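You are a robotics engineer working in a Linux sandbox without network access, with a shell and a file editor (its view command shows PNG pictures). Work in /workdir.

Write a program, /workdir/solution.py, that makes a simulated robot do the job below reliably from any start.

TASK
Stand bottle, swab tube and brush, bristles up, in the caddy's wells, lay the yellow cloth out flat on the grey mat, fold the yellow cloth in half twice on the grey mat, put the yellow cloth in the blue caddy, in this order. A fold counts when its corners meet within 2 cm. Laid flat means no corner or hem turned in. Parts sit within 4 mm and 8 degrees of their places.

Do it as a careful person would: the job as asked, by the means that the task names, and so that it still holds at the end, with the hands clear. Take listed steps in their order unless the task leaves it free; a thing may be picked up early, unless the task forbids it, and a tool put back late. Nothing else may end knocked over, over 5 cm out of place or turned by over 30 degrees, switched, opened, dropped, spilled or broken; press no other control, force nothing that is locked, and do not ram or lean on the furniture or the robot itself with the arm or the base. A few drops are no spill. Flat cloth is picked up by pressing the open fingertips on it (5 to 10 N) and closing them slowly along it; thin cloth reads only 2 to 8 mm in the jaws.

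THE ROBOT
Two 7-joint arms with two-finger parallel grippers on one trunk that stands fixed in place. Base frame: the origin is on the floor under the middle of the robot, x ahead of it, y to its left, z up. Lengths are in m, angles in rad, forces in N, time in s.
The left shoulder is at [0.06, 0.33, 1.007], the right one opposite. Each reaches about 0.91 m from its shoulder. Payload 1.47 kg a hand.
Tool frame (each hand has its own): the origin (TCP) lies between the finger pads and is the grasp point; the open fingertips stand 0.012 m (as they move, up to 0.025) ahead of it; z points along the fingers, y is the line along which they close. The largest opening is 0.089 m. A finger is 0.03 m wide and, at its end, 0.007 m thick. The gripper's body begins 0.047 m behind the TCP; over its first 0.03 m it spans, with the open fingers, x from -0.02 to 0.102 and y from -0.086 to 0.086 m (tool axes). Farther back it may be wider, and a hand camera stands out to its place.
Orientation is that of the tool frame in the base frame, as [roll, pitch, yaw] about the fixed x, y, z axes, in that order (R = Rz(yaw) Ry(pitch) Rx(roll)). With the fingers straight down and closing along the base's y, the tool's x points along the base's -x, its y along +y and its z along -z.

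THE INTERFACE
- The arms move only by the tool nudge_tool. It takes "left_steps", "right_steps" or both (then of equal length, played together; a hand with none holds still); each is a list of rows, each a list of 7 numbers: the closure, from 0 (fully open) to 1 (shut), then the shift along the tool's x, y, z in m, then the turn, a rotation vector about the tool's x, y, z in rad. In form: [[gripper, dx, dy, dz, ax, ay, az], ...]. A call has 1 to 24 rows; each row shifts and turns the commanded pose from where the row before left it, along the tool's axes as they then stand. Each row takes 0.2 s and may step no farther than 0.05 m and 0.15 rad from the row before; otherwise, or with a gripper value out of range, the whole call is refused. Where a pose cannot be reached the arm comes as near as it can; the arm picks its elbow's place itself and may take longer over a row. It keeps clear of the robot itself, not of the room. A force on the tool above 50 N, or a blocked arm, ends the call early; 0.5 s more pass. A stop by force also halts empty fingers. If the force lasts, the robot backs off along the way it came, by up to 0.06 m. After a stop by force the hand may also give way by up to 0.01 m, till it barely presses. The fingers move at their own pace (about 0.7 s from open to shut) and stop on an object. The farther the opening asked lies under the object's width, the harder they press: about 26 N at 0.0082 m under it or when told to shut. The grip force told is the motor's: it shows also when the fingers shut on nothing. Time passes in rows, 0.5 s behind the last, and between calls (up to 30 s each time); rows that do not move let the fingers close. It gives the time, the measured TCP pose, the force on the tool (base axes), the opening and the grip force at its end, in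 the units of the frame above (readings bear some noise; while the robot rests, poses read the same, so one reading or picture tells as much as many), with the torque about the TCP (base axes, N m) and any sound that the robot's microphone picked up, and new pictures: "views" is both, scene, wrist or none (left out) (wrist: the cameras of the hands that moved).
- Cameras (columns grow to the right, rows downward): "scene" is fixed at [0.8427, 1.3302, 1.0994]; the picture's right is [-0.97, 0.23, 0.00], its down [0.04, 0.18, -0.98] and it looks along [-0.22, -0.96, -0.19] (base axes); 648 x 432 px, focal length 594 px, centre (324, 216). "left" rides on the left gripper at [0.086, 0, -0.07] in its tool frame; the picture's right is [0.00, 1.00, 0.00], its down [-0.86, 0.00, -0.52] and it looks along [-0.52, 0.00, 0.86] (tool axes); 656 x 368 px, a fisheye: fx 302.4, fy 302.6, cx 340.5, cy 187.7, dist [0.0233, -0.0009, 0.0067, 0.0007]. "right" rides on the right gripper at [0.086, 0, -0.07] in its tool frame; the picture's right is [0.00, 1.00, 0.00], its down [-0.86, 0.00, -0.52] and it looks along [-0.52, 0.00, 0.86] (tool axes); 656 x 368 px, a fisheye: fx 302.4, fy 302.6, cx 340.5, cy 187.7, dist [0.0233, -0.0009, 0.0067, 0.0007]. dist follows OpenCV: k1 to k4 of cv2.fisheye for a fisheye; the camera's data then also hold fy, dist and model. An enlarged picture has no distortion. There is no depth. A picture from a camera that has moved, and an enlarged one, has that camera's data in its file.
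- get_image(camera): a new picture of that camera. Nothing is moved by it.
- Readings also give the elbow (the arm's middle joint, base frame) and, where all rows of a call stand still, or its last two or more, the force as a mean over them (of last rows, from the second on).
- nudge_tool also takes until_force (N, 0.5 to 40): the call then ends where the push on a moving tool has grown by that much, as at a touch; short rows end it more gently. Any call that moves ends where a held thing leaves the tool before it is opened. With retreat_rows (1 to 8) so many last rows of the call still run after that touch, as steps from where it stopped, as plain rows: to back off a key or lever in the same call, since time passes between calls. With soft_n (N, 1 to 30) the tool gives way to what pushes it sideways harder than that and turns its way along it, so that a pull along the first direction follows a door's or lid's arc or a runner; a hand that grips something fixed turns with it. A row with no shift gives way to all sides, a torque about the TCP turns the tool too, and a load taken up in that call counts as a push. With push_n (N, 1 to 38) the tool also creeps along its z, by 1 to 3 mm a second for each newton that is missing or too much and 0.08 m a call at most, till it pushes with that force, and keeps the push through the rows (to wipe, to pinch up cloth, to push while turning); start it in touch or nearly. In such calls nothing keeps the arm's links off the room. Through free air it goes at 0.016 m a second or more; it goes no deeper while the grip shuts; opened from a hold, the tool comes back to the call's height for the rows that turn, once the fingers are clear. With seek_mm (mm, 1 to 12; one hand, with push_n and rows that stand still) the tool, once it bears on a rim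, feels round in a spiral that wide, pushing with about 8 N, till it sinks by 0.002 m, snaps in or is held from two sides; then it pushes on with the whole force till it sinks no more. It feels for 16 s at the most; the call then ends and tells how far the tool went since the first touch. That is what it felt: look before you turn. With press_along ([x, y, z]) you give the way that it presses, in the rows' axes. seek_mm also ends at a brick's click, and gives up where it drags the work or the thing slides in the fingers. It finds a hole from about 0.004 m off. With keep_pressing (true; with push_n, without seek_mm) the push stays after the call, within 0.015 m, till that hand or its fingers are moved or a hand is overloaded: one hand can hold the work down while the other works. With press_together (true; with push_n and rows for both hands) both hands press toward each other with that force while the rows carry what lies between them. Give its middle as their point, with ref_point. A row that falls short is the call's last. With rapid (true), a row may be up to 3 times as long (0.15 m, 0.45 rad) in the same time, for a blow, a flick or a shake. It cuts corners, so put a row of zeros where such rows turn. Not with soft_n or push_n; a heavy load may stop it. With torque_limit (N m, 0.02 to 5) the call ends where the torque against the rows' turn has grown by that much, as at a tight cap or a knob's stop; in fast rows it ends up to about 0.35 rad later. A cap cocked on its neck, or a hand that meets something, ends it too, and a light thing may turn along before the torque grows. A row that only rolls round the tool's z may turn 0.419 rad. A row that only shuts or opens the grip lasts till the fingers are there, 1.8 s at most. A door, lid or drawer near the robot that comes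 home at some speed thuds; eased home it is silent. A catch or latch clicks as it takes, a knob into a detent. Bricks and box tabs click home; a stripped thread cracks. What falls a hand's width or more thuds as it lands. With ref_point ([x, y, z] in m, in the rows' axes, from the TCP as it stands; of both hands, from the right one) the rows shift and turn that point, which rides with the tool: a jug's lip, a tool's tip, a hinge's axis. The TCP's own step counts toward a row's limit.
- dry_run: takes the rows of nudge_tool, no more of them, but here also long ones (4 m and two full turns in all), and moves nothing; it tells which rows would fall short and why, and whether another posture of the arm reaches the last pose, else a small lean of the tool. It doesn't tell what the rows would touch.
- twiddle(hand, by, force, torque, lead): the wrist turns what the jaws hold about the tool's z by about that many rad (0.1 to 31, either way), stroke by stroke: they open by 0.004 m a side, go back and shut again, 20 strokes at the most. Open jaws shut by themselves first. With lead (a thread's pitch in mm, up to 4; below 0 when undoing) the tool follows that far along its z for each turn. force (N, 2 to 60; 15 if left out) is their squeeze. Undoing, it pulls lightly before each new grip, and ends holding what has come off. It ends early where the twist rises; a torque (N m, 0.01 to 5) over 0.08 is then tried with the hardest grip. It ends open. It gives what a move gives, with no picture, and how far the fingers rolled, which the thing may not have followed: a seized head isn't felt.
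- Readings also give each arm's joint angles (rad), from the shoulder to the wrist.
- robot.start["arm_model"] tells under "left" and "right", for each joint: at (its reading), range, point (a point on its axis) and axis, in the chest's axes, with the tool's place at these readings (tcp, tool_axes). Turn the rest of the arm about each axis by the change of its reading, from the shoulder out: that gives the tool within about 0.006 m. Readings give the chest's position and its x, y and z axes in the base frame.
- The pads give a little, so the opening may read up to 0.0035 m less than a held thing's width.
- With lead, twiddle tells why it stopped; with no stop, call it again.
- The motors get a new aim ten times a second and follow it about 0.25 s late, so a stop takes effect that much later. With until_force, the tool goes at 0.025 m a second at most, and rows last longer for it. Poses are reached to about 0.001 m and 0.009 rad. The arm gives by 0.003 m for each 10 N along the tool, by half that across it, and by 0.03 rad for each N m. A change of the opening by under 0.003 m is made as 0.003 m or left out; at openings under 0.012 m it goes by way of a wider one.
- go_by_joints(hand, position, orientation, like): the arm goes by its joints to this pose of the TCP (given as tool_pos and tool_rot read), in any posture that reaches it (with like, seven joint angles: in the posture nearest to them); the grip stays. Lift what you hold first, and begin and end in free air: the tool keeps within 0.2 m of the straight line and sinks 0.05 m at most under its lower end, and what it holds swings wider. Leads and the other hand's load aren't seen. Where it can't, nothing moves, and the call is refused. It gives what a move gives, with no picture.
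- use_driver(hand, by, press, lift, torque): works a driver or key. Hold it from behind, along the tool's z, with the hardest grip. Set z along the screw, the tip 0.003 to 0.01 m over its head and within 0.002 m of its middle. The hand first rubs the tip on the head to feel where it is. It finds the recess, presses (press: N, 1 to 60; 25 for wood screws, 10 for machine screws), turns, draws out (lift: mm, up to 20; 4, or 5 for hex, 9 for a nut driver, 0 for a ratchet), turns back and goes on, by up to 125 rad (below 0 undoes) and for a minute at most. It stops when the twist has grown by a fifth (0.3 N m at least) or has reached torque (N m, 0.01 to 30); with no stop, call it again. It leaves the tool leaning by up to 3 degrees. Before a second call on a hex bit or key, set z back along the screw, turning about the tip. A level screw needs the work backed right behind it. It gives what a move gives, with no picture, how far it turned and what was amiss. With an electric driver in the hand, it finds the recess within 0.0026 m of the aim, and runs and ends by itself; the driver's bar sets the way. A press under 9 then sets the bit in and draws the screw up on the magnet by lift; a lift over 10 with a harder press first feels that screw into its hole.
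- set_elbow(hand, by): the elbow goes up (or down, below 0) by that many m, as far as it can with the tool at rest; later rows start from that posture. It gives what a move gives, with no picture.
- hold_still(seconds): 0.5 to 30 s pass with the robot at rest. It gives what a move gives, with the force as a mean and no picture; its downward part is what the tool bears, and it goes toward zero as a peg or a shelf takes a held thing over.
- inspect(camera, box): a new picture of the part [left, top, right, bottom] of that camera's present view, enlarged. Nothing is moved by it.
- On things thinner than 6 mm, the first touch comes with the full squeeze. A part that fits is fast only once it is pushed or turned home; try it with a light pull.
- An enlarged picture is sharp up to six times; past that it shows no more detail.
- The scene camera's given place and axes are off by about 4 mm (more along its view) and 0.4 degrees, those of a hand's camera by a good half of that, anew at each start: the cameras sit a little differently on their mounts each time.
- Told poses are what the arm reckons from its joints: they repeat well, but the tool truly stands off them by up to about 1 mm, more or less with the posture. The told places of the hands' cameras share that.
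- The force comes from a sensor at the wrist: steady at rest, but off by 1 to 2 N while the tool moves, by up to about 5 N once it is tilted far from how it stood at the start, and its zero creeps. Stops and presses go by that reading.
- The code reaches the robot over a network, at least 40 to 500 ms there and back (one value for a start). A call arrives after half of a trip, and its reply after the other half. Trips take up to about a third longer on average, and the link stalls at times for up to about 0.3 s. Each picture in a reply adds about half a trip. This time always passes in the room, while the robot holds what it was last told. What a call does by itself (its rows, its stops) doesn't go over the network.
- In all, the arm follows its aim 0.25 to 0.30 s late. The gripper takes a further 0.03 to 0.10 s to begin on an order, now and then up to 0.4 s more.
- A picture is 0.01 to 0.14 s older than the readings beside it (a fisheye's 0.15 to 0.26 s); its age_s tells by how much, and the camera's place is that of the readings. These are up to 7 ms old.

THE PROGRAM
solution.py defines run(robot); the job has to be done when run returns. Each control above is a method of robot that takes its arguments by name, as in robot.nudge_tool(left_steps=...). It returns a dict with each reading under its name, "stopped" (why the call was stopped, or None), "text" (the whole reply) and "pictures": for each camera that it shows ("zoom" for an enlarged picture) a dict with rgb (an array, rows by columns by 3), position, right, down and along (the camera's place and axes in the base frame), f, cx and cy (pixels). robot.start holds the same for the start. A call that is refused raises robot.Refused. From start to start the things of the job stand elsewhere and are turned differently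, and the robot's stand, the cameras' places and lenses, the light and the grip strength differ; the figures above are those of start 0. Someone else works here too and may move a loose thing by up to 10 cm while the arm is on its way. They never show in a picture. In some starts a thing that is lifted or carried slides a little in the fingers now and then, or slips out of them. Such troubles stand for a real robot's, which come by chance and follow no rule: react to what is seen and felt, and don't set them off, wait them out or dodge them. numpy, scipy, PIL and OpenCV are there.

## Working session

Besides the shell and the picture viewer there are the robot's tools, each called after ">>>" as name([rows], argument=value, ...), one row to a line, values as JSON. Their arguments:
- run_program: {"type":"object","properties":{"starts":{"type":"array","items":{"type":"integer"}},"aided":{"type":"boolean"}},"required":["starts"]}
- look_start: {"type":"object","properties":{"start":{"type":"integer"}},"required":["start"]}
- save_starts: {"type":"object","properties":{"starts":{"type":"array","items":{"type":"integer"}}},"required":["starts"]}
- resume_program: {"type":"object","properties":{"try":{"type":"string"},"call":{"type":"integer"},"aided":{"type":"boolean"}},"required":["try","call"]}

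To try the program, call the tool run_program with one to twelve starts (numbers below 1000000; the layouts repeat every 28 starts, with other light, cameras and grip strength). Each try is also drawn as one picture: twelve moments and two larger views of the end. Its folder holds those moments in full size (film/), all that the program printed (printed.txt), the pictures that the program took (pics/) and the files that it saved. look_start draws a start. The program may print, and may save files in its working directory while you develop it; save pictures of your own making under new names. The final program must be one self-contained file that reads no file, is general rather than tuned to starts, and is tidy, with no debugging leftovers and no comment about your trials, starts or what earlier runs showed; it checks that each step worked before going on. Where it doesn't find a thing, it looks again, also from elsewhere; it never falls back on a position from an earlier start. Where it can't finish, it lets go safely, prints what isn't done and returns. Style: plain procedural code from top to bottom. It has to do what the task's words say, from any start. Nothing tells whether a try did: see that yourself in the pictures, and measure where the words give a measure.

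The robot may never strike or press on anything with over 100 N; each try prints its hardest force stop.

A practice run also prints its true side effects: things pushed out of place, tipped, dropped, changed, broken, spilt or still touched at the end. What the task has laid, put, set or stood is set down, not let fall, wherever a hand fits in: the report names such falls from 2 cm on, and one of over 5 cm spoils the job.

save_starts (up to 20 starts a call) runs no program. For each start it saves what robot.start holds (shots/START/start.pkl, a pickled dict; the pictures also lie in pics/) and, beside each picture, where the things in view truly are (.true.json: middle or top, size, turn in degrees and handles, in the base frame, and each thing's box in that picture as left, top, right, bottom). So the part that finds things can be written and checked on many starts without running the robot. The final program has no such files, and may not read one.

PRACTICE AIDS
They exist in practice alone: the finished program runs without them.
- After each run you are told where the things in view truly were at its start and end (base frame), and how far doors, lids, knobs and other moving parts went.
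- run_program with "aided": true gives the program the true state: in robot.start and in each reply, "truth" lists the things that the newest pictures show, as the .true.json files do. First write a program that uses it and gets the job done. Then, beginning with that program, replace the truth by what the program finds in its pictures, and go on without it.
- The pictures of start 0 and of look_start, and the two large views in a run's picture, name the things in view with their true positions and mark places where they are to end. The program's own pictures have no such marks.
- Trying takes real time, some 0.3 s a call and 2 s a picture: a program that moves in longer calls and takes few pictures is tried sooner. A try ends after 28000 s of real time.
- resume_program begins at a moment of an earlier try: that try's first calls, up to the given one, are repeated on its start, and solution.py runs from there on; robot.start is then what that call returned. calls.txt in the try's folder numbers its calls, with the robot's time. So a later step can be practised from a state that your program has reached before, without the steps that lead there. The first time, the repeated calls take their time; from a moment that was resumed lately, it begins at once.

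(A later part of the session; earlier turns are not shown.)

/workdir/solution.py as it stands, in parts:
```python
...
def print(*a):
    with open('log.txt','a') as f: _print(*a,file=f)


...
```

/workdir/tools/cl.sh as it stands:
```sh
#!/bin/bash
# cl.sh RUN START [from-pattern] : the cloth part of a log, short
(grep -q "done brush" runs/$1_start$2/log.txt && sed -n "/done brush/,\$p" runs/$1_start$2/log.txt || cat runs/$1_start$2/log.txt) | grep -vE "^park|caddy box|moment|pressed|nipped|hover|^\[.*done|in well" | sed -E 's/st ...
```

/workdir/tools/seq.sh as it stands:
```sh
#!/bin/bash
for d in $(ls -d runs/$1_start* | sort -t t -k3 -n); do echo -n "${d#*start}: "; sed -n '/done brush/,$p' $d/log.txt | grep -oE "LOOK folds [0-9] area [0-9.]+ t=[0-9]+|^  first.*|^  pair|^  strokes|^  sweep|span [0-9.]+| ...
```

```bash
cd /workdir; bash tools/seq.sh 059; echo; bash tools/seq.sh 071; cat tools/snaps.py; cat tools/hang.py; cat tools/h2.py; cat tools/kin.py; nproc
```

```text
0: |.28 ONE .258 |.97 S |.98 ridge |.49 @folded @patted @patted |.25 @in tray |.23 [233
1: 2: |.27 ONE .258 |.64 ONE .248 |.69 ONE .257 |.69 ONE .319 |.53 shake |.31 ONE |.33 ONE .258 |.61 ONE .324 [284
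3: |.29 ONE .234 |.95 S |.96 S |.97 S |.98 ridge |.49 @folded @patted @patted |.25 @in tray |.24 [244
4: |.30 ONE .245 |.96 S |.98 ridge |.49 @folded @patted @patted |.25 shake |.32 ONE .260 |.46 ONE .259 |.56 ONE .317 |.46 ONE .244 |.84 S [249
5: |.29 ONE .220 |.83 S |.84 S |.84 S |.85 TWO .231 |.89 S |.91 S |.93 S |.93 TWO .251 |.99 S |.99 S |.99 S |.99 TWO .248 |.98 S |1.00 S |1.00 S |1.00 TWO .246 [272
6: |.30 ONE .258 |.82 ONE .259 |.94 S |.98 S |.99 ridge |.49 @folded @patted @patted [522
7: |.26 ONE .246 |.95 S |.97 S |.99 S |.99 ridge |.50 @folded @patted @patted |.25 @in tray |.24 [321
8: |.29 ONE .247 |.99 S |1.00 ridge |.50 @folded @patted @patted |.26 @in tray |.25 [451
9: |.31 ONE .248 |.97 S |.98 S |.98 ridge |.50 @folded @patted @patted |.25 @in tray |.24 [280
10: |.30 ONE .245 |.89 S |.92 S |.95 S |.95 TWO .259 |.96 S |.97 ridge |.49 @folded @patted @patted |.25 @in tray |.24 [355
11: |.28 ONE .281 |.44 ONE |.36 ONE |.36 ONE .245 |.45 shake |.35 ONE .333 [505

12: |.30 ONE .252 |.93 S |.96 S |.98 S |.98 ridge |.49 |.46 @folded |.26 shake |.33 ONE .246 |.46 TWO .205 |.47 TWO .256 |.49 ONE .322 |.47 shake |.31 ONE .258 |.37 ONE .278 [245
13: |.30 ONE .217 |.90 TWO .213 |.95 S |.97 S |.98 S |.98 S |.98   sweep |.98 S |.98 S |.99 TWO .255 |.97 S |.98 S |.98 S |.98 S |.98 TWO .223 |.96 S |.97 S |.97 S |.97 S |.98 TWO .256 |.97 S |.98 S |.99 S [307
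14: |.30 ONE .245 |.95 S |.98 S |.98 ridge |.49 @folded |.24 @patted |.24 @in tray |.23 [339
15: |.30 ONE .238 |.94 S |.96 S |.97 S |.97 S |.97 TWO DRAW FAILED |.96 S |.98 S |.98 S |.98 S |.98   sweep |.98 S |.98 S |.98 TWO .243 |.97 S |.98 S |.98 S |.98 S |.98   sweep |.98 S |.98 S |.98 TWO .239 |.96 S |.98 S |.98 S |.98 S |.98   sweep |.98 S |.98 S |.98 TWO .245 [230
16: |.32 ONE .236 |.97 S |.98 S |.98 S |.99 ridge |.50 @folded |.24 shake |.34 ONE .224 |.50 ONE .259 |.35 ONE .255 |.36 ONE .280 |.78 ONE .256 [377
17: |.29 ONE .255 |.54 ONE .322 |.45 TWO .259 |.94 S |.95 S |.95 S |.95 S |.95   sweep |.95 S TWO .258 |.95 S |.96 S |.96 S |.96 S |.96   sweep |.96 S |.96 S |.96 ridge |.48 @folded |.24 @patted |.24 @in tray |.23 [253
18: |.28 ONE .247 |.97 S |.99 ridge |.50 @folded |.24 @patted |.25 @in tray |.24 [597
19: |.29 ONE DRAW FAILED |.28 ONE .258 |.64 ONE .312 |.45 ONE .259 |.77 SWING .259 |.95 S |.96 S |.97 S |.97 S |.97   sweep |.97 S TWO .257 |.96 S |.97 S |.97 S |.98 S |.98 TWO .255 DRAW FAILED |.56 shake [287
20: |.28 ONE .301 |.53 TWO .255 |.95 S |.96 S |.95 S |.96 S |.96   sweep |.96 S |.97 S TWO .256 |.95 S |.96 S |.97 S |.97 ridge |.48 @folded |.24 @patted |.24 @in tray |.22 [263
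21: |.25 ONE .225 |.96 S |.97 S |.97 S |.98 S |.98 TWO .239 |.97 S |.98 S |.98 S |.97 S |.97   sweep   sweep |.98 S |.98 S |.98 TWO .221 |.97   sweep   sweep |.97 S |.95 S |.99 S |.99 S |.99 TWO .203 |.97 S |.98 S [329
22: |.31 ONE .254 |.96 S |.98 ridge |.49 @folded |.25 @patted |.25 @in tray |.23 [359
23: |.26 ONE .321 |.42 TWO DRAW FAILED |.24 ONE |.22 ONE .251 |.34 shake |.44 ONE .257 |.56 ONE DRAW FAILED DRAW FAILED |.34 ONE .254 |.34 ONE .258 |.49 shake |.29 ONE .245 [300
import sys,pickle; sys.path.insert(0,'/workdir/tools')
from off import *
use(globals(),'base','bench')
def draw(f,centre=None,half=0.22,res=0.0014):
    cam,t,hands=pickle.load(open(f,'rb'))[:3]
    v=top_view(cam,0.745,centre if centre is not None else t['centre'],half,res)
    im=u8(v)
    for k,c in enumerate(t['own_corners']):
        cv2.circle(im,px(v,c),2,(255,0,0),-1); cv2.putText(im,f"{k}"+(f":{(c[2]-0.741)*1000:.0f}" if c[2]>0.7465 else ''),px(v,c),0,0.4,(0,0,255),1)
    cv2.putText(im,f.split('/')[-2][4:]+' '+f.split('snap_')[-1][:-4]+f" {t['lies_open']}",(2,12),0,0.4,(255,0,255),1)
    return im
if __name__=='__main__':
    cols=int(sys.argv[1]); half=float(sys.argv[2]); res=float(sys.argv[3])
    sheet([draw(f,None,half,res) for f in sys.argv[4:]],cols)
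import sys,pickle,glob; sys.path.insert(0,'/workdir/tools')
from off import *
use(globals(),'base','bench')
def draw(f):
    if f.endswith('png'): return cv2.resize(cv2.imread(f)[...,::-1],(330,220))
    cam,t,hands=pickle.load(open(f,'rb'))[:3]
    im=np.ascontiguousarray(cam['rgb']).copy()
    for k,c in enumerate(t['own_corners']):
        u=tuple((project(cam,c)).astype(int).tolist())
        cv2.circle(im,u,2,(255,0,0),-1); cv2.putText(im,str(k),u,0,0.45,(0,0,255),1)
    im=im[:,175:505]
    im=(im[::-1,::-1] if cam['down'][2]>0 else im).copy()
    cv2.putText(im,f.split('/')[-2][4:]+' '+f.split('snap_')[-1][:-4],(2,12),0,0.4,(255,0,255),1)
    return im
sheet([draw(f) for f in sys.argv[2:]],int(sys.argv[1]))
import sys,pickle,glob; sys.path.insert(0,'/workdir/tools')
from off import *
use(globals(),'base','bench','cloth_see')
WORLD.update(table=0.74,edge=0.495,mat=vec(0.71,0.08,0))
def near_corner(p): return ''
ims=[]
for f in sys.argv[1:]:
    cam,t,hands=pickle.load(open(f,'rb'))[:3]
    c=np.array(t['own_corners']); low=c[c[:,2].argmin()]
    at=vec(0.63,0.06,low[2])
    ls=hanging_outlines(cam,at)
    print(f,low,[l[0].round(3).tolist() for l in ls], [round(1000*norm(np.cross(unit(l[0]-cam['position']),low-cam['position']))) for l in ls])
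    facing = vec(unit((cam["position"] - at)[:2]), 0)
    axes, level = np.array([UP, np.cross(facing, UP), facing]), WORLD["table"] * UP
    laid = dict(cam, **{k: axes @ cam[k] for k in ("right", "down", "along")})
    laid.update(position=axes @ (cam["position"] - at) + level, tool=(axes @ (cam["tool"][0] - at) + level, axes @ cam["tool"][1]))
    view = see_cloth(laid, vec(0, 0), 0.2, rise=0.0, least=0.22)
    im=(np.clip(view['rgb'],0,1)*255).astype(np.uint8); im[~view['seen']]//=3
    for p,fr in zip(((view['line']-view['origin'])/view['res']).astype(int),view['free']): im[p[0],p[1]]=(255,0,0) if fr else (0,0,255)
    ims.append(im[::-1].copy())
sheet(ims,4)
import numpy as np, pickle
from scipy.spatial.transform import Rotation as Rot
from scipy.optimize import least_squares
MODEL=pickle.load(open('/workdir/shots/0/start.pkl','rb'))['arm_model']
CH=np.array([0,0,1.007])
def rv(v): return Rot.from_rotvec(v).as_matrix()
def fk(hand,q,full=False):
    m=MODEL[hand]; R=np.eye(3); t=np.zeros(3); pts=[]; axs=[]
    for i in range(7):
        a=np.array(m['axis'][i]); a=a/np.linalg.norm(a); p=np.array(m['point'][i])
        pts.append(R@p+t+CH); axs.append(R@a)
        Ri=rv(a*(q[i]-m['at'][i])); t=R@(p-Ri@p)+t; R=R@Ri
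    P=R@np.array(m['tcp'])+t+CH; T=R@np.array(m['tool_axes']).T
    return (P,T,np.array(pts),np.array(axs)) if full else (P,T)
def ik(hand,p,R,q0,it=80):
    q=np.array(q0,float); rng=np.array(MODEL[hand]['range'])
    for _ in range(it):
        P,T,pts,axs=fk(hand,q,True)
        e=np.r_[p-P,0.3*Rot.from_matrix(R@T.T).as_rotvec()]
        if np.linalg.norm(e)<1e-4: break
        J=np.vstack([np.cross(axs,P-pts).T,0.3*axs.T])
        dq=J.T@np.linalg.solve(J@J.T+1e-4*np.eye(6),e)
        q=np.clip(q+dq*min(1,0.3/np.abs(dq).max()),rng[:,0]+.03,rng[:,1]-.03)
    return q,np.linalg.norm(e)
def lean(az,tilt,roll=0):
    # az: direction the fingers lean to; roll 0: camera on the outer/upper side
    return rv([0,0,az])@rv([0,-tilt,0])@np.diag([1.,-1,-1])@rv([0,0,roll])
2
```

```bash
cd /workdir; ls runs/078_start21; bash tools/cl.sh 078 21 200 | grep -v "watch\|h \[\["
```

```text
calls.txt
film
film.png
log.txt
pics
printed.txt
snap_01o.pkl
snap_02h.pkl
snap_03h.pkl
snap_04h.pkl
snap_05h.pkl
snap_06h.pkl
snap_07h.pkl
snap_08h.pkl
snap_09h.pkl
snap_10h.pkl
snap_11o.pkl
snap_12o.pkl
snap_13o.pkl
snap_14o.pkl
snap_15o.pkl
snap_16o.pkl
snap_17o.pkl
snap_18o.pkl
snap_19o.pkl
solution.py
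sv_01.png
sv_02.png
sv_03.png
sv_04.png
 @01o [[780,403,1],[832,339,13],[798,313,46],[642,447,1]] {12: 54}
LOOK folds 0 area 0.257 t=15
 tips [(([.636, .446]), 3.4, c3:5)]
 grabbed left [0.718 0.371] w 1.9
 lowest 0.9 [.613 .069 1.0031] c0:6 [27, 36, 42] [1.6, 1.2, 0.8]
 lowest 0.0 [0.647 0.083 1.01 ] c0:11 [29, 18, 8] [0.8, 1.2, 1.6]
 taken right w 1.9 1 [0.278, 0.667, 0.035, 1.504, 1.745, 1.286, 0.939] c0:27
 @handed [[627,7,249],[553,10,155],[669,144,194],[575,133,35]] 
[74.3] handed l p=[.629 .214 .917] w=.001| r p=[ .613 -.001 .967] w=.001
[0.89, 0.305, -0.291, 1.88, 2.347, 0.051, -2.269]
 lowest 0.9 [.598 .080 .910] c2:4 [40, 68, 88] [1.6, 1.2, 0.8]
 taken left w 1.9 1 [-0.143, 0.672, 0.049, 1.662, 1.375, 1.733, 0.796] c2:80
 @doubled [[610,-149,325],[658,9,85],[735,229,270],[648,53,161]] 
[109.0] doubled l p=[.719 .177 1.0674] w=.001| r p=[ .614 -.124 1.0662] w=.001
.320 [0.393, 0.66, -0.318, 0.899, 0.202, 1.428, 1.196] [1.091, 0.934, -1.576, 1.119, 0.986, 1.84, 1.635]
 @laid [[503,-111,49],[769,-35,3],[683,249,19],[656,51,3]] 
[116.3] laid l p=[.617 .214 .788] w=.001| r p=[ .506 -.086 0.789 ] w=.001
 @11o [[494,-118,1],[769,-35,3],[685,250,6],[656,51,3]] 
LOOK folds 0 area 0.594 t=129
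 tips [(([ .494, -.114]), 2.6, c0:3), (([ .766, -.031]), 0.9, c1:4), (([.682, .248]), 0.9, c2:3)]
 pair [.682 .248] [ .766 -.031] 0.9 0.9 True
 pinched right 0.033 .002
 pinched left 0.033 .001
 span 0.258 pull 0.40
 @12o [[560,-88,3],[842,-72,3],[848,212,18],[574,185,30]] 
LOOK folds 0 area 0.938 t=187
 flat? [.278 .277 .290 .275] dent .015 skew .044 margin .012 [1.3, 4.2, 1.6, 6.4]
 strokes [([-2., 1.]), ([18., 2.]), ([-7., 9.]), ([-30., 20.])]
 @13o [[554,-85,3],[842,-61,3],[832,227,17],[551,203,22]] 
LOOK folds 0 area 0.966 t=210
 flat? [.295 .280 .293 .280] dent .012 skew .024 margin .015 [1.2, 3.4, 1.4, 4.5]
 strokes [([ 4., -1.]), ([22., -6.]), ([ 9., -1.]), ([-9., 2.])]
 @14o [[570,-92,3],[864,-62,3],[845,229,7],[561,195,22]] 
LOOK folds 0 area 0.969 t=238
 flat? [.296 .287 0.295 .276] dent .014 skew .018 margin .009 [0.6, 2.5, 1.3, 5.3]
 strokes [([-6., 4.]), ([ 5., -7.]), ([ 8., -3.]), ([-14., 5.])]
 @15o [[564,-89,3],[858,-55,3],[834,237,7],[554,196,18]] 
LOOK folds 0 area 0.970 t=260
 flat? [.296 .288 0.295 .276] dent .014 skew .018 margin .011 [0.8, 2.5, 1.3, 5.1]
 strokes [([-6., 6.]), ([ 5., -10.]), ([13., -6.]), ([-10., 7.])]
 @16o [[568,-87,3],[863,-61,3],[846,231,7],[565,198,18]] 
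LOOK folds 0 area 0.970 t=286
 flat? [.296 .287 .294 .277] dent .014 skew .018 margin .013 [0.7, 2.5, 1.3, 5.1]
 sweep [.559 .203] [-.760 .649]
 @17o [[548,-72,3],[844,-48,3],[828,245,7],[546,215,22]] 
LOOK folds 0 area 0.971 t=310
 flat? [0.297 .288 0.295 .276] dent .016 skew .017 margin .012 [0.6, 2.2, 1.2, 6.0]
 strokes [([10., 1.]), ([19., -4.]), ([18., -1.]), ([-5., 2.])]
 @18o [[567,-76,3],[862,-50,3],[845,242,7],[562,211,22]] 
LOOK folds 0 area 0.971 t=334
 flat? [.296 .288 .294 .276] dent .014 skew .017 margin .014 [0.5, 2.4, 1.1, 4.9]
 strokes [([-4., 2.]), ([ 5., -5.]), ([ 6., -2.]), ([-16., 4.])]
 @19o [[565,-73,3],[858,-40,3],[833,253,7],[553,211,18]] 
LOOK folds 0 area 0.969 t=357
 flat? [.295 .286 .295 .275] dent .015 skew .017 margin .004 [0.7, 2.3, 1.4, 5.6]
 tips [(([ .565, -.069]), 0.7, c0:3), (([ .850, -.041]), 2.3, c1:7), (([.828, .253]), 1.4, c2:5)]
 pair [.828 .253] [ .850 -.041] 1.4 2.3 True
TROUBLE second TWO
real 1757.4866375923157 356.7
```

```bash
cd /workdir; python3 tools/snaps.py 3 0.22 0.001 runs/078_start21/snap_{01,11,12,13,15,19}o.pkl
```

```text
(no output)
```

View /workdir/out/t.jpg

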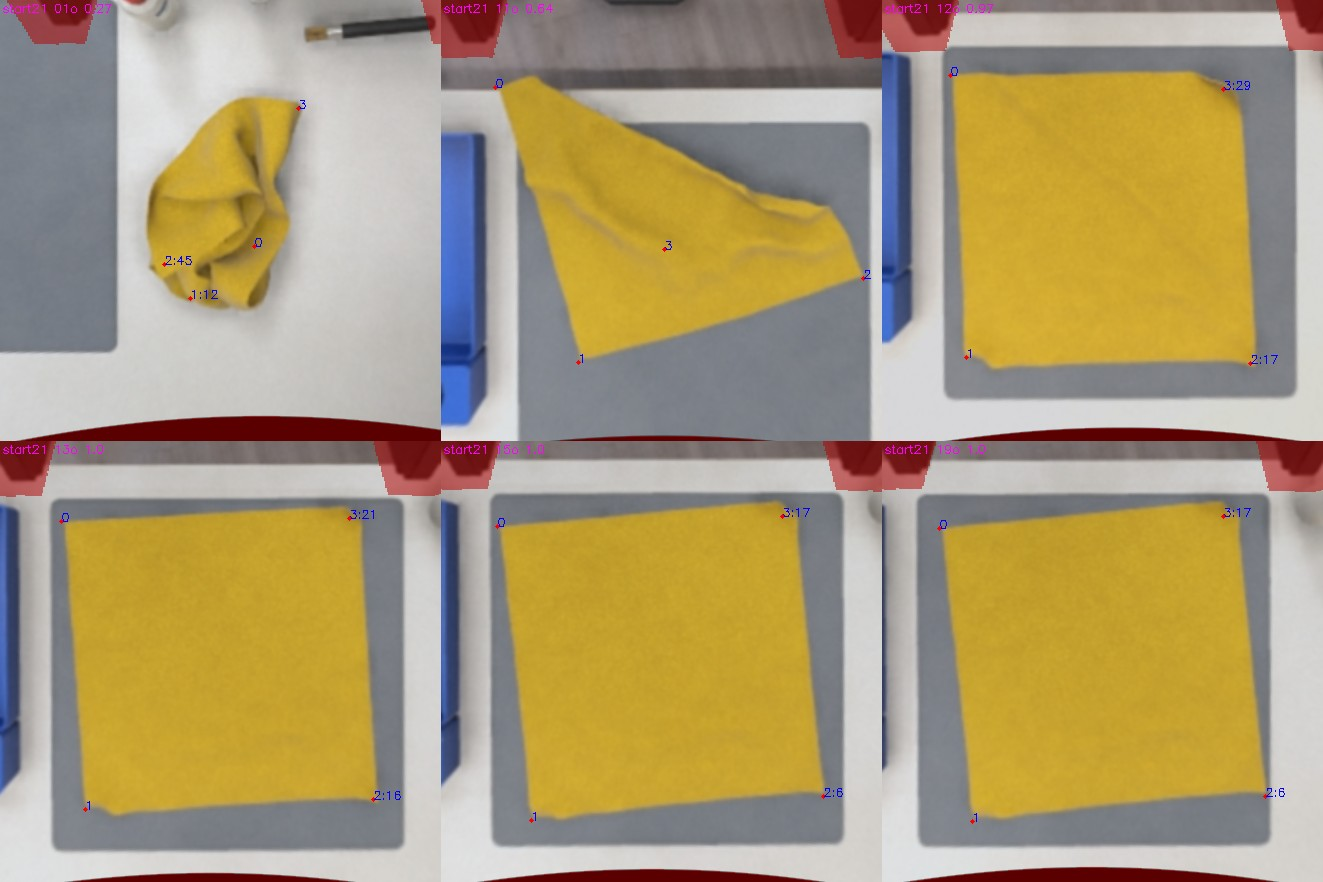

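```bash
cd /workdir; python3 tools/hang.py 5 runs/078_start21/snap_*h.pkl runs/078_start21/sv_0[24].png; ls runs/078_start21/pics | tail -40 | tr '\n' ' '; ls runs/078_start21/film
```

```text
036_right.json 036_right.png 040_right.json 040_right.png 044_right.json 044_right.png 058_left.json 058_left.png 060_left.json 060_left.png 062_left.json 062_left.png 066_left.json 066_left.png 070_left.json 070_left.png 081_right.json 081_right.png 083_right.json 083_right.png 086_right.json 086_right.png 095_left.json 095_left.png 117_right.json 117_right.png 130_right.json 130_right.png 143_right.json 143_right.png 156_right.json 156_right.png 169_right.json 169_right.png 179_right.json 179_right.png 191_right.json 191_right.png 204_right.json 204_right.png 00_0s.png
01_29s.png
02_48s.png
03_71s.png
04_91s.png
05_116s.png
06_137s.png
07_172s.png
08_204s.png
09_254s.png
10_302s.png
11_357s.png
```

View /workdir/out/t.jpg

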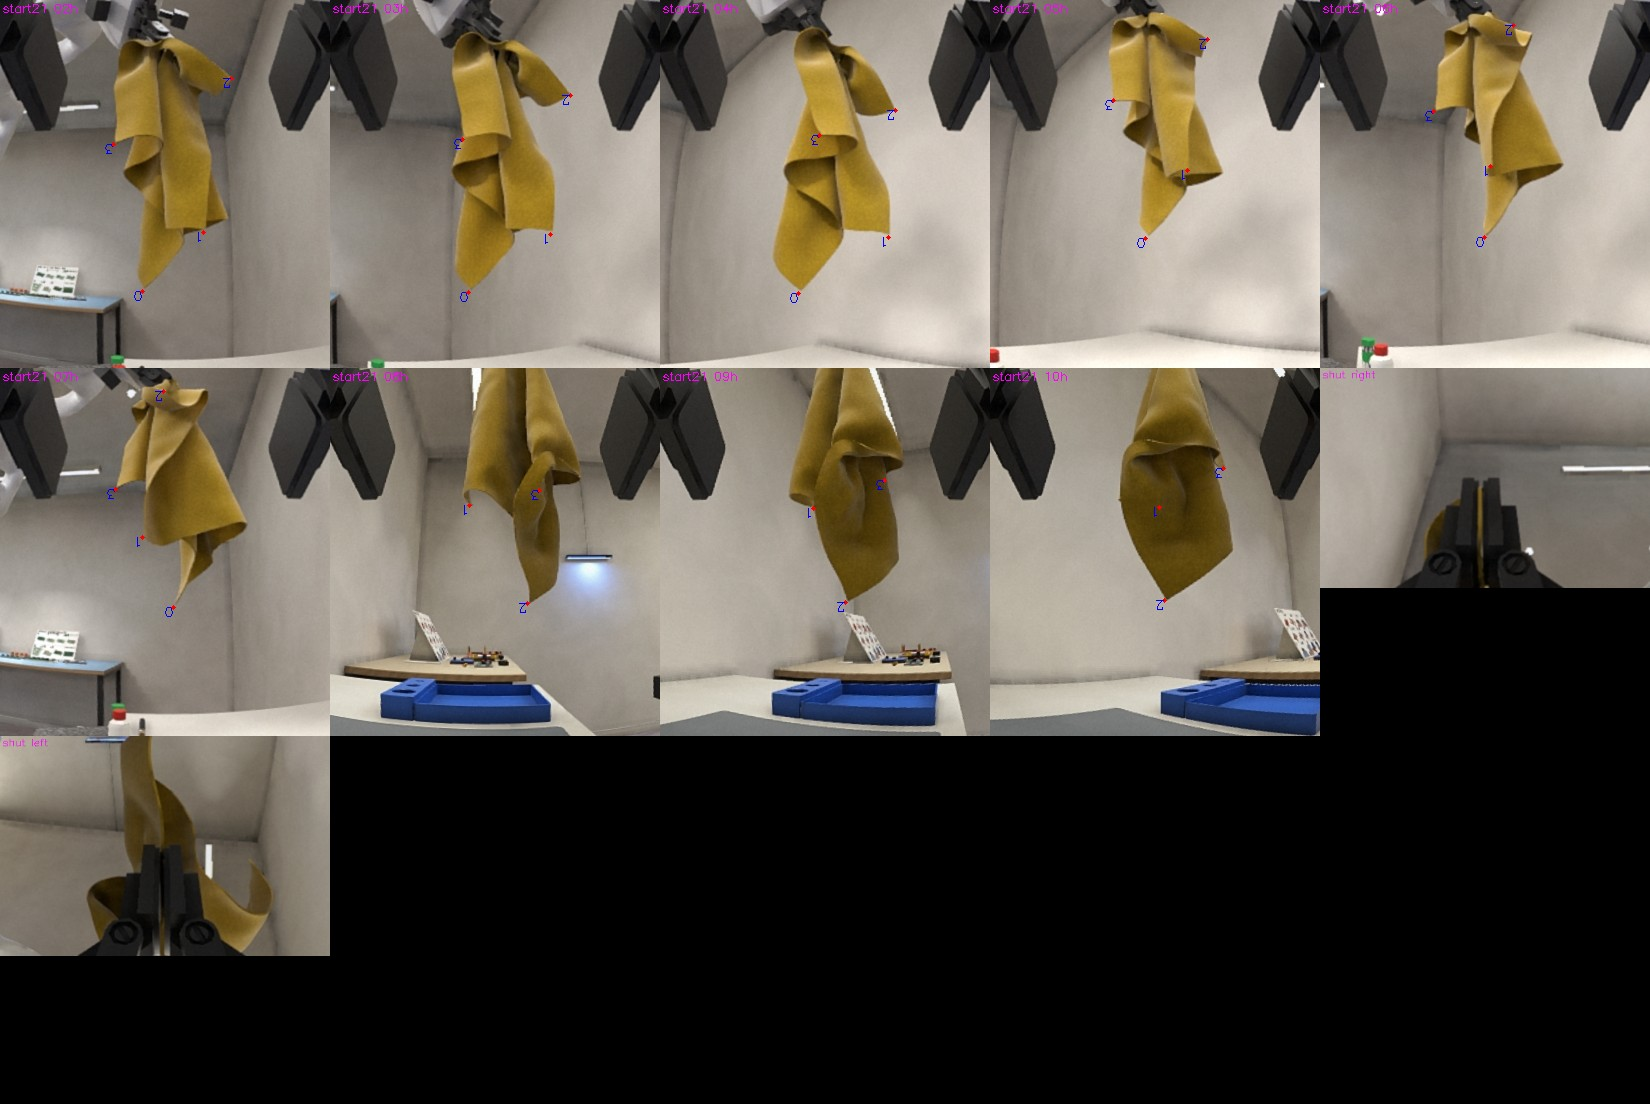

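```bash
cd /workdir; for f in c16 c17 c18 c19 c20 c22 c23 c24 c25 c26; do echo "## $f"; cat src/$f.py; done | cut -c1-220; ls -t --time-style=+%H:%M -l src | head -50 | awk '{print $6,$7}' | tr '\n' ' '
```

```text
## c16
def state():
    view = find_cloth(); snap('o'); square = fit_square(view)
    return view, square, [tip_near(view["tips"], corner, 0.07) for corner in corners_of(square)]

def fold_across2(view):
    middle, ahead, left, size = folded_box(view)
    end, depth = middle - (size[1] / 2 - 0.002) * left, VAR['depth']
    edges = {"left": {"at": end + (size[0] / 2 - VAR['dfar']) * ahead, "inward": left, "thick": VAR['t2']},
             "right": {"at": end - (size[0] / 2 - VAR['dnear']) * ahead, "inward": left, "thick": VAR['t2'], "tilt": VAR['tilt']}}
    grips = {h: pinch_pose(h, edges[h], -1, depth) for h in HANDS}
    hover("left", *grips["left"])
    GRIP["right"] = 0.0
    p, R = grips["right"]
    travel("right", p + vec(-0.09 * ahead, 0.04), R, over=0.12); show('near')
    go("right", p + 0.04 * UP, R, rest=1); show('over')
    if norm(pose("right")[0] - p) > 0.045: return False
    side_view('over', vec(end, 0.85), 0.25)
    nip(grips, edges["left"], depth + OFF)
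    move({h: [(pose(h)[0] + 0.008 * UP, pose(h)[1])] for h in HANDS}, rest=1); show('pinched')
    hand_view('pinched', 'right')
    start, run, steps = {h: fingertips(h)[:2] for h in HANDS}, SIDE - 2 * depth - VAR['short'], []
    for t in np.linspace(0.2, np.pi, 12):
        step = {}
        for h in HANDS:
            roll = rotv(-VAR['roll'][h] * np.clip(t / 1.5 - 0.7, 0, 1) * vec(ahead, 0))
            xy, height = start[h] + run / 2 * (1 - np.cos(t) * (1 - 0.08 * np.sin(t))) * left, 0.013 + (VAR['high'] - 0.013) * t / np.pi + 0.095 * np.sin(t)
            step[h] = tip_pose(xy, height, roll @ hold_pose(h, xy, height, bearing(ahead), edges[h].get("tilt", 0))[1])
        steps.append(step)
    if not draw(steps, 0.02, rest=1):
        return False
    hand_view('down', 'left'); hand_view('down', 'right'); side_view('down', vec(middle + 0.1 * left, 0.8), 0.2)
    glide({h: 0.025 * pose(h)[1][:, 1] * np.sign(pose(h)[1][1, 1]) for h in HANDS}, closure(0.05), 4)
    hand_view('open', 'left'); hand_view('open', 'right'); cl('open')
    move({h: [(within_reach(h, pose(h)[0] + vec(0.04 * left, 0.02), pose(h)[1]), pose(h)[1])] for h in HANDS}, step=0.012)
    lift(HANDS)
    hand_view('folded', 'left'); cl('folded')
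    shift("right", vec(-0.08 * ahead - 0.1 * left, 0.0))
    WORLD["cloth"] = middle + SIDE / 4 * left
    return True

def run(robot):
    dev_begin(robot); t0=_tm.time()
    cloth_only(0.08); WORLD.update(heap=np.zeros((0,4)), cloth=vec(0.66,0.08))
    VAR.update(t2=0.0021,gap=0.016,F=7,depth=0.033,short=0.019,roll={'left':0.8,'right':0.4},high=0.03,dfar=0.034,dnear=0.018,tilt=1.0)
    try:
        view,square,corners=state()
        if not lies_folded(view,1) or not fold_across2(view): raise Trouble('fold 2')
        view,square,corners=state(); lies_folded(view,2)
    except Trouble as e:
        _print('TROUBLE',e)
    print('real',_tm.time()-t0)
## c17
def state():
    view = find_cloth(); snap('o'); square = fit_square(view)
    return view, square, [tip_near(view["tips"], corner, 0.07) for corner in corners_of(square)]

def run(robot):
    dev_begin(robot); t0=_tm.time()
    cloth_only(0.08); WORLD.update(heap=np.zeros((0,4)), cloth=vec(0.66,0.08))
    VAR.update(short=0.024,pat=0.012,ruffle=0.2)
    try:
        view,square,corners=state()
        if not lies_folded(view,1) or not fold_across(view): raise Trouble('fold 2')
        view,square,corners=state(); lies_folded(view,2)
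        stow(view); put_down()
        view,square,corners=state(); lies_folded(view,2); print(lies_in_tray(view))
    except Trouble as e:
        _print('TROUBLE',e)
    print('real',_tm.time()-t0)
## c18
def state():
    view = find_cloth(); snap('o'); square = fit_square(view)
    corners=[tip_near(view["tips"], corner, 0.07) for corner in corners_of(square)]; lies_flat(view,corners)
    return view, square, corners

def rub(hand, xy, by, heading, force):
    p,R = touch_pose(hand, xy, heading, 0.003)
    GRIP[hand] = closure(0.003)
    travel(hand, p + 0.03 * UP, R)
    touch_down(hand, p, R)
    move({hand: [(pose(hand)[0] + vec(by, 0), pose(hand)[1])]}, step=0.005, push_n=force)
    lift([hand])

def run(robot):
    dev_begin(robot); t0=_tm.time()
    cloth_only(0.08); WORLD.update(heap=np.zeros((0,4)), cloth=vec(0.7,0.08))
    view,square,corners=state()
    for force,deep,run in ((2,0.006,0.04),(5,0.006,0.04)):
        goal=corners_of(square)[3]; inward=goal['inward']
        tip=view['line'][np.argmin(view['line']@inward)]
        park('right')
        rub('left', tip+deep*inward, run*inward, bearing(inward)+np.pi/2, force)
        hand_view('rubbed','left'); cl('rubbed')
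        park('left')
        view,square,corners=state()
    print('real',_tm.time()-t0)
## c19
def state():
    view = find_cloth(); snap('o'); square = fit_square(view)
    corners=[tip_near(view["tips"], corner, 0.07) for corner in corners_of(square)]; lies_flat(view,corners)
    return view, square, corners

def run(robot):
    dev_begin(robot); t0=_tm.time()
    cloth_only(0.08); WORLD.update(heap=np.zeros((0,4)), cloth=vec(0.7,0.08))
    view,square,corners=state()
    goal=corners_of(square)[3]; inward=goal['inward']; hand='left'
    park('right')
    spot=goal['at']+0.07*inward
    p,R=touch_pose(hand,spot,bearing(inward)+np.pi/2,0.03)
    GRIP[hand]=closure(0.03); travel(hand,p+0.03*UP,R); touch_down(hand,p,R)
    jaws(hand,GRIP[hand],rows=2,push_n=6); jaws(hand,1.0,rows=8,push_n=6); show('pinched',hand)
    def sv(tag): hand_view(tag,hand); side_view(tag,vec(fingertips(hand)[:2]-0.02*inward,0.775),0.07); print(fingertips(hand))
    for h in (0.025,0.045,0.08):
        draw([{hand:tip_pose(spot,h,R)}],0.01,rest=2); sv(f'up{h}')
    draw([{hand:tip_pose(spot,0.04,R)},{hand:tip_pose(spot+0.03*inward,0.032,R)}],0.006,rest=1); sv('drag')
    draw([{hand:tip_pose(spot+0.06*inward,0.015,R)}],0.006,rest=1); sv('drag2')
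    print('real',_tm.time()-t0)
## c20
def state():
    view = find_cloth(); snap('o'); square = fit_square(view)
    corners=[tip_near(view["tips"], corner, 0.07) for corner in corners_of(square)]; lies_flat(view,corners)
    return view, square, corners

def run(robot):
    dev_begin(robot); t0=_tm.time()
    cloth_only(0.08); WORLD.update(heap=np.zeros((0,4)), cloth=vec(0.7,0.08))
    view,square,corners=state()
    if pinch("right", corners[1], -1, (DEPTH, 0.04, 0.052)) and pinch("left", corners[2], 1, (DEPTH, 0.04, 0.052)):
        lay_out(True,True)
    put_down()
    view,square,corners=state()
    for k,(tip,goal) in enumerate(zip(corners,corners_of(square))):
        if tip is None or tip['doubt']>2.5:
            pat('left' if k>1 else 'right', goal['at']+0.01*goal['inward'], -goal['inward'], 0.005); cl(f'pat{k}')
    view,square,corners=state()
    for _ in range(2):
        if lies_flat(view,corners): break
        smooth(square,corners); view,square,corners=state()
    print('real',_tm.time()-t0)
## c22
def run(robot):
    dev_begin(robot); t0=_tm.time()
    cloth_only(0.08); WORLD.update(heap=np.array([[0.7,0.08,0,0]]))
    VAR.update(short=0.006,ruffle=0.075,glide=0.0,open=0.036,up=0.03,tucked=1,limit=NOW['time']+420)
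    try:
        put_cloth_away()
    except Trouble as e:
        _print('TROUBLE',e)
    print('real',_tm.time()-t0)

_find_cloth=find_cloth
def find_cloth():
    if NOW['time']>VAR['limit']: raise Trouble('dev limit')
    return _find_cloth()
## c23
def state():
    view = find_cloth(); snap('o'); square = fit_square(view)
    corners=[tip_near(view["tips"], corner, 0.07) for corner in corners_of(square)]; lies_flat(view,corners)
    return view, square, corners

def run(robot):
    dev_begin(robot); t0=_tm.time()
    cloth_only(0.08); WORLD.update(heap=np.zeros((0,4)), cloth=vec(0.7,0.08))
    view,square,corners=state()
    for xy,way in blunt_corners(view,square)[:1]:
        hand='left'
        xy=untuck(hand,xy,way); way=-way
        print('sweep',xy,way); state()
        grip = next(filter(None, (touch_pose(hand, xy, bearing(way) + side * np.pi / 2, 0.003) for side in np.sign(cross(way, xy - SHOULDER[hand][:2])) * vec(1, -1))), None)
        p,R=grip; print('tilt',np.arccos(-R[2,2]))
        GRIP[hand]=closure(0.003)
        travel(hand,p+vec(-0.06*way,0.04),R)
        for d,h in ((-0.055,0.005),(-0.025,0.005),(-0.005,0.005),(0.012,0.005)):
            go(hand,p+vec(d*way,h),R,step=0.006,rest=2); print(d,h,fingertips(hand),NOW['left_ft_force']); side_view(f'd{d}',vec(xy-0.03*way,0.76),0.1)
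        go(hand,p+vec(0.012*way,-0.004),R,step=0.004,until_force=4); print(fingertips(hand),NOW['left_ft_force']); side_view('pressed',vec(xy-0.03*way,0.76),0.1)
        lift([hand]); side_view('lifted',vec(xy-0.03*way,0.76),0.1)
    view,square,corners=state()
    spread_by_two(view,False); put_down()
    view,square,corners=state()
    print('real',_tm.time()-t0)
## c24
def run(robot):
    dev_begin(robot); t0=_tm.time()
    cloth_only(0.08); WORLD.update(cloth=vec(0.77,0.41),heap=np.zeros((0,4)))
    view=find_cloth(); snap('o')
    found = [t for t in view["tips"] if easy_side("left", t, 1)]
    first = min(found, key=lambda t: t["doubt"] + 25 * max(norm(t["at"] - SHOULDER["left"][:2]), 0.62))
    print('first',first['at'],first['doubt'],easy_side("left", first, 1))
    park('right')
    pinch("left", first, easy_side("left", first, 1), (DEPTH + 0.003, 0.045, 0.055))
    H=vec(0.60,0.14)
    start=fingertips('left')[:2]
    draw([{"left":hold_pose("left",start+0.3*(H-start),0.28,heading_of('left'))},{"left":hold_pose("left",H,0.44,0.0)}],0.025)
    R=lean(1.3,1.9); cam=vec(H-0.33*toward(1.3),0.98)
    GRIP['right']=0.0
    travel('right',cam-R@CAMERA,R,rest=2); show('view')
    for hd in (-1.6,-1.0,-0.4,0.2,0.8,1.4):
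        draw([{"left":hold_pose("left",H,0.44,h)} for h in np.linspace(heading_of('left'),hd,4)[1:]],0.02,rest=8)
        picture('right'); snap('h')
        c=np.array(truth('cloth')['own_corners'])-fingertips('left')
        print('hd',hd,'tilt',round(np.arccos(-pose('left')[1][2,2]),2),[(int(1000*norm(q[:2])),int(np.degrees(wrap(bearing(q)-hd))),int(1000*q[2])) for q in c])
    print('real',_tm.time()-t0)
## c25
def run(robot):
    dev_begin(robot); t0=_tm.time()
    cloth_only(0); VAR.update(limit=170,short=0.007)
    park('left',True); park('right',True)
    try:
        put_cloth_away()
    except Trouble as e:
        print('TROUBLE',e)
    print('real',_tm.time()-t0,NOW['time'])

def fold_lengthwise(square): raise Trouble('FLAT')
def smooth(*a): raise Trouble('OPEN')
_eh=expose_hem
def expose_hem(view):
    if NOW['time']>60: raise Trouble('dev limit')
    return _eh(view)
def pinch(*a): raise Trouble('PAIR')
## c26
def run(robot):
    dev_begin(robot); t0=_tm.time()
    cloth_only(0.08); WORLD.update(cloth=vec(0.77,0.41),heap=np.zeros((0,4)))
    view=find_cloth(); snap('o')
    hand=grab(view)
    axis=on_mat(-0.08,-0.02); start=fingertips(hand)[:2]
    hung=lambda t: hold_pose(hand,axis,0.59,outward(hand,axis)+t)
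    draw([{hand:hold_pose(hand,start+0.3*(axis-start),0.3,heading_of(hand))},{hand:hung(0)}],0.03)
    cl('hung'); show('hung')
    print(take_hanging(other(hand),hung,False))
    print('real',_tm.time()-t0,NOW['time'])
  00:20 c27.py 00:20 cloth_move.py 00:20 cloth_see.py 00:20 old_cloth_move10.py 23:55 c25.py 23:38 cdev.py 23:38 base.py 23:28 c26.py 23:28 old_cloth_move9.py 22:50 c24.py 22:50 old_cloth_move8.py 21:44 d1.py 21:44 old_cloth_move7.py 21:37 c23.py 21:08 c22.py 20:56 c21.py 20:48 old_cloth_move6.py 20:36 c20.py 20:30 c19.py 20:05 c18.py 20:01 items.py 19:57 e8.py 19:44 e7.py 19:01 main.py 18:55 c17.py 18:53 old_cloth_move5.py 18:46 c16.py 18:37 c15.py 18:31 c14.py 18:16 old_cloth_move4.py 17:56 c12.py 17:21 c13.py 16:40 old_cloth_move3.py 16:06 c11.py 15:56 c10.py 15:56 old_cloth_move2.py 15:12 c9.py 15:12 old_cloth_move.py 14:58 c8.py 14:40 c7.py 14:36 c5.py 14:08 c6.py 13:31 c4.py 13:18 c2.py 13:03 c3.py 12:40 c1.py 11:49 e5.py 11:49 bench.py 11:47 e6.py 
```

```bash
cd /workdir; for r in 059 071 072 073 074 075 076 077; do for d in runs/${r}_start*; do echo -n "${d#runs/}:$(grep -oE '^real [0-9]+' $d/log.txt | cut -d' ' -f2) "; done; echo; done; for r in 072 073 074 075 076 077; do d=$(ls -d runs/${r}_start* | head -1); echo "== $d"; sed -n '/^def expose_hem/,/^def lay_out/p' $d/solution.py | grep -E "take_hanging|grab|pinch\(" | cut -c1-170; done; f=""; for s in 059_start5 071_start13 071_start15 071_start19 071_start21; do f="$f $(ls runs/$s/snap_*o.pkl | tail -1)"; done; python3 - <<'E'
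import glob,pickle
for s in ('071_start17','071_start20'):
    L=open(f'/workdir/runs/{s}/log.txt').read().split('\n')
    i=[k for k,l in enumerate(L) if 'ridge' in l][0]
    print(s,[l for l in L[:i] if '@' in l and 'o open' in l][-1][:12])
E
echo $f
```

```text
059_start0:1229 059_start1:447 059_start10:1750 059_start11:1947 059_start2:2307 059_start3:1312 059_start4:2207 059_start5:2040 059_start6:1810 059_start7:1437 059_start8:1488 059_start9:1321 
071_start12:3091 071_start13:2383 071_start14:1344 071_start15:2368 071_start16:2992 071_start17:2168 071_start18:1746 071_start19:2673 071_start20:1965 071_start21:2267 071_start22:1324 071_start23:3452 
072_start11:231 072_start2:214 072_start20:195 072_start22:193 
073_start15:952 073_start2:1099 073_start20:1138 073_start21:972 
074_start15:329 074_start2:210 
075_start11:426 075_start15:385 075_start2:585 075_start20:362 075_start21:402 075_start5:397 
076_start11: 076_start13: 076_start15: 076_start17: 076_start19: 076_start2: 076_start20: 076_start21: 076_start23: 076_start5: 
077_start11:612 077_start13:685 077_start15:689 077_start17:507 077_start19:824 077_start2:635 077_start20:709 077_start21:616 077_start23:673 077_start5:578 
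== runs/072_start11
== runs/073_start15
== runs/074_start15
== runs/075_start11
    first = grab(view)
            and take_hanging(second, by_loop, WORLD["table"] + 0.28, False)):
    if not (draw([{second: by_corner(0)}], 0.03) and take_hanging(first, by_corner, WORLD["table"] + 0.14, True)):
def pinch(*a): raise Trouble('PAIR')
== runs/076_start11
    first = grab(view)
            and take_hanging(second, by_loop, WORLD["table"] + 0.28, False)):
    if not (draw([{second: by_corner(0)}], 0.03) and take_hanging(first, by_corner, WORLD["table"] + 0.14, True)):
def pinch(*a): raise Trouble('PAIR')
== runs/077_start11
    first = grab(view)
            and take_hanging(second, by_loop, WORLD["table"] + 0.28, False)):
    if not (draw([{second: by_corner(0)}], 0.03) and take_hanging(first, by_corner, WORLD["table"] + 0.14, True)):
def pinch(*a): raise Trouble('PAIR')
071_start17   @19o open 
071_start20   @14o open 
runs/059_start5/snap_18o.pkl runs/071_start13/snap_24o.pkl runs/071_start15/snap_31o.pkl runs/071_start19/snap_22o.pkl runs/071_start21/snap_23o.pklgrep: runs/076_start11/log.txt: No such file or directory
grep: runs/076_start13/log.txt: No such file or directory
grep: runs/076_start15/log.txt: No such file or directory
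grep: runs/076_start17/log.txt: No such file or directory
grep: runs/076_start19/log.txt: No such file or directory
grep: runs/076_start2/log.txt: No such file or directory
grep: runs/076_start20/log.txt: No such file or directory
grep: runs/076_start21/log.txt: No such file or directory
grep: runs/076_start23/log.txt: No such file or directory
grep: runs/076_start5/log.txt: No such file or directory
```

```bash
cd /workdir; python3 tools/snaps.py 4 0.19 0.001 runs/059_start5/snap_18o.pkl runs/071_start13/snap_24o.pkl runs/071_start15/snap_31o.pkl runs/071_start19/snap_22o.pkl runs/071_start21/snap_23o.pkl runs/071_start17/snap_19o.pkl runs/071_start20/snap_14o.pkl runs/071_start14/snap_06o.pkl; sed -n 250,300p src/old_cloth_move8.py; ls runs/071_start14 | tr '\n' ' '
```

```text
    for near in view["tips"]:
        along = far["at"] - near["at"]
        if (-0.7 < bearing(along) < 1.0 and max(cross(along, t["inward"]) for t in (far, near)) < 0 and one_hem(view, far, near)
                and norm(along) > 0.26 and easy_side("right", near, -1)):
            return near
    return None


def spread_by_one(view):
    """Draw the cloth out by its likeliest corner, then lay it by that and a tip one hem away; False if no corner can be taken."""
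    found = [t for t in view["tips"] if easy_side("left", t, 1)]
    if not found:
        return False
    first = min(found, key=lambda t: t["doubt"] + 25 * max(norm(t["at"] - SHOULDER["left"][:2]), 0.62) - 10 * bool(other_end(view, t)))
    pivot = other_end(view, first)
    print('  first', first["at"], round(first["doubt"], 1), pivot and ('swing', pivot["at"]))  # DEV
    park("right")
    if pinch("left", first, easy_side("left", first, 1), (DEPTH + 0.003, 0.045, 0.055)) and (swing(pivot["at"]) if pivot else trail()):
        GRIP["right"], held = 0.0, fingertips("left")[:2]
        travel("right", *view_pose("right", np.maximum(held - vec(0.166, 0.27), [WORLD["edge"], -1]), 0.42, 0.1), rest=2)
        view = see_cloth(picture("right"), held - vec(0.026, 0.21), 0.3)
        snap('k')  # DEV
        found = [t for t in (tips(view) if view else []) if 0.205 < norm(t["at"] - held) < 0.345 and easy_side("right", t, -1)]
        print('  kite', [(t["at"], round(norm(t["at"] - held), 3), round(float(t["doubt"]), 1)) for t in found])  # DEV
        second = min(found, key=lambda t: t["doubt"] + 45 * abs(norm(t["at"] - held) - 0.255), default=None)
        if second and pinch("right", second, easy_side("right", second, -1), (DEPTH + 0.003, 0.045, 0.055)):
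            lay_out(cross(held - second["at"], second["inward"]) > 0)
    return True


def shake_out(view):
    """Lift the cloth by its top layer and put it down on the mat, so that it falls open in a new way."""
    depth = ndimage.distance_transform_edt(view["mask"])
    spots = places(view, depth > 0.6 * depth.max())[::40]
    for hand in HANDS:
        for xy in sorted(spots, key=lambda xy: norm(xy - spots.mean(0))):
            inward = toward(outward(hand, xy) - np.pi / 2)
            edge = {"at": xy - 0.02 * inward, "inward": inward}
            if pinch_pose(hand, edge, 1, 0.05):
                park(other(hand))
                if pinch(hand, edge, 1, (0.05, 0.06)) and draw([{hand: hold_pose(hand, fingertips(hand)[:2], 0.3, heading_of(hand))}]) and hand == "left":
                    trail()
                return
    raise Trouble("the yellow cloth is out of reach")


def smooth(square, corners):
    """Press on the tips at both ends of a hem and slide them to the corners of a square on the mat; False if they are too far off."""
    if None in corners:
        return False
    mat = WORLD["mat"]
calls.txt film film.png log.txt pics printed.txt snap_01o.pkl snap_02k.pkl snap_03o.pkl snap_04o.pkl snap_05o.pkl snap_06o.pkl snap_07o.pkl snap_08c.pkl snap_09o.pkl snap_10o.pkl solution.py 
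```

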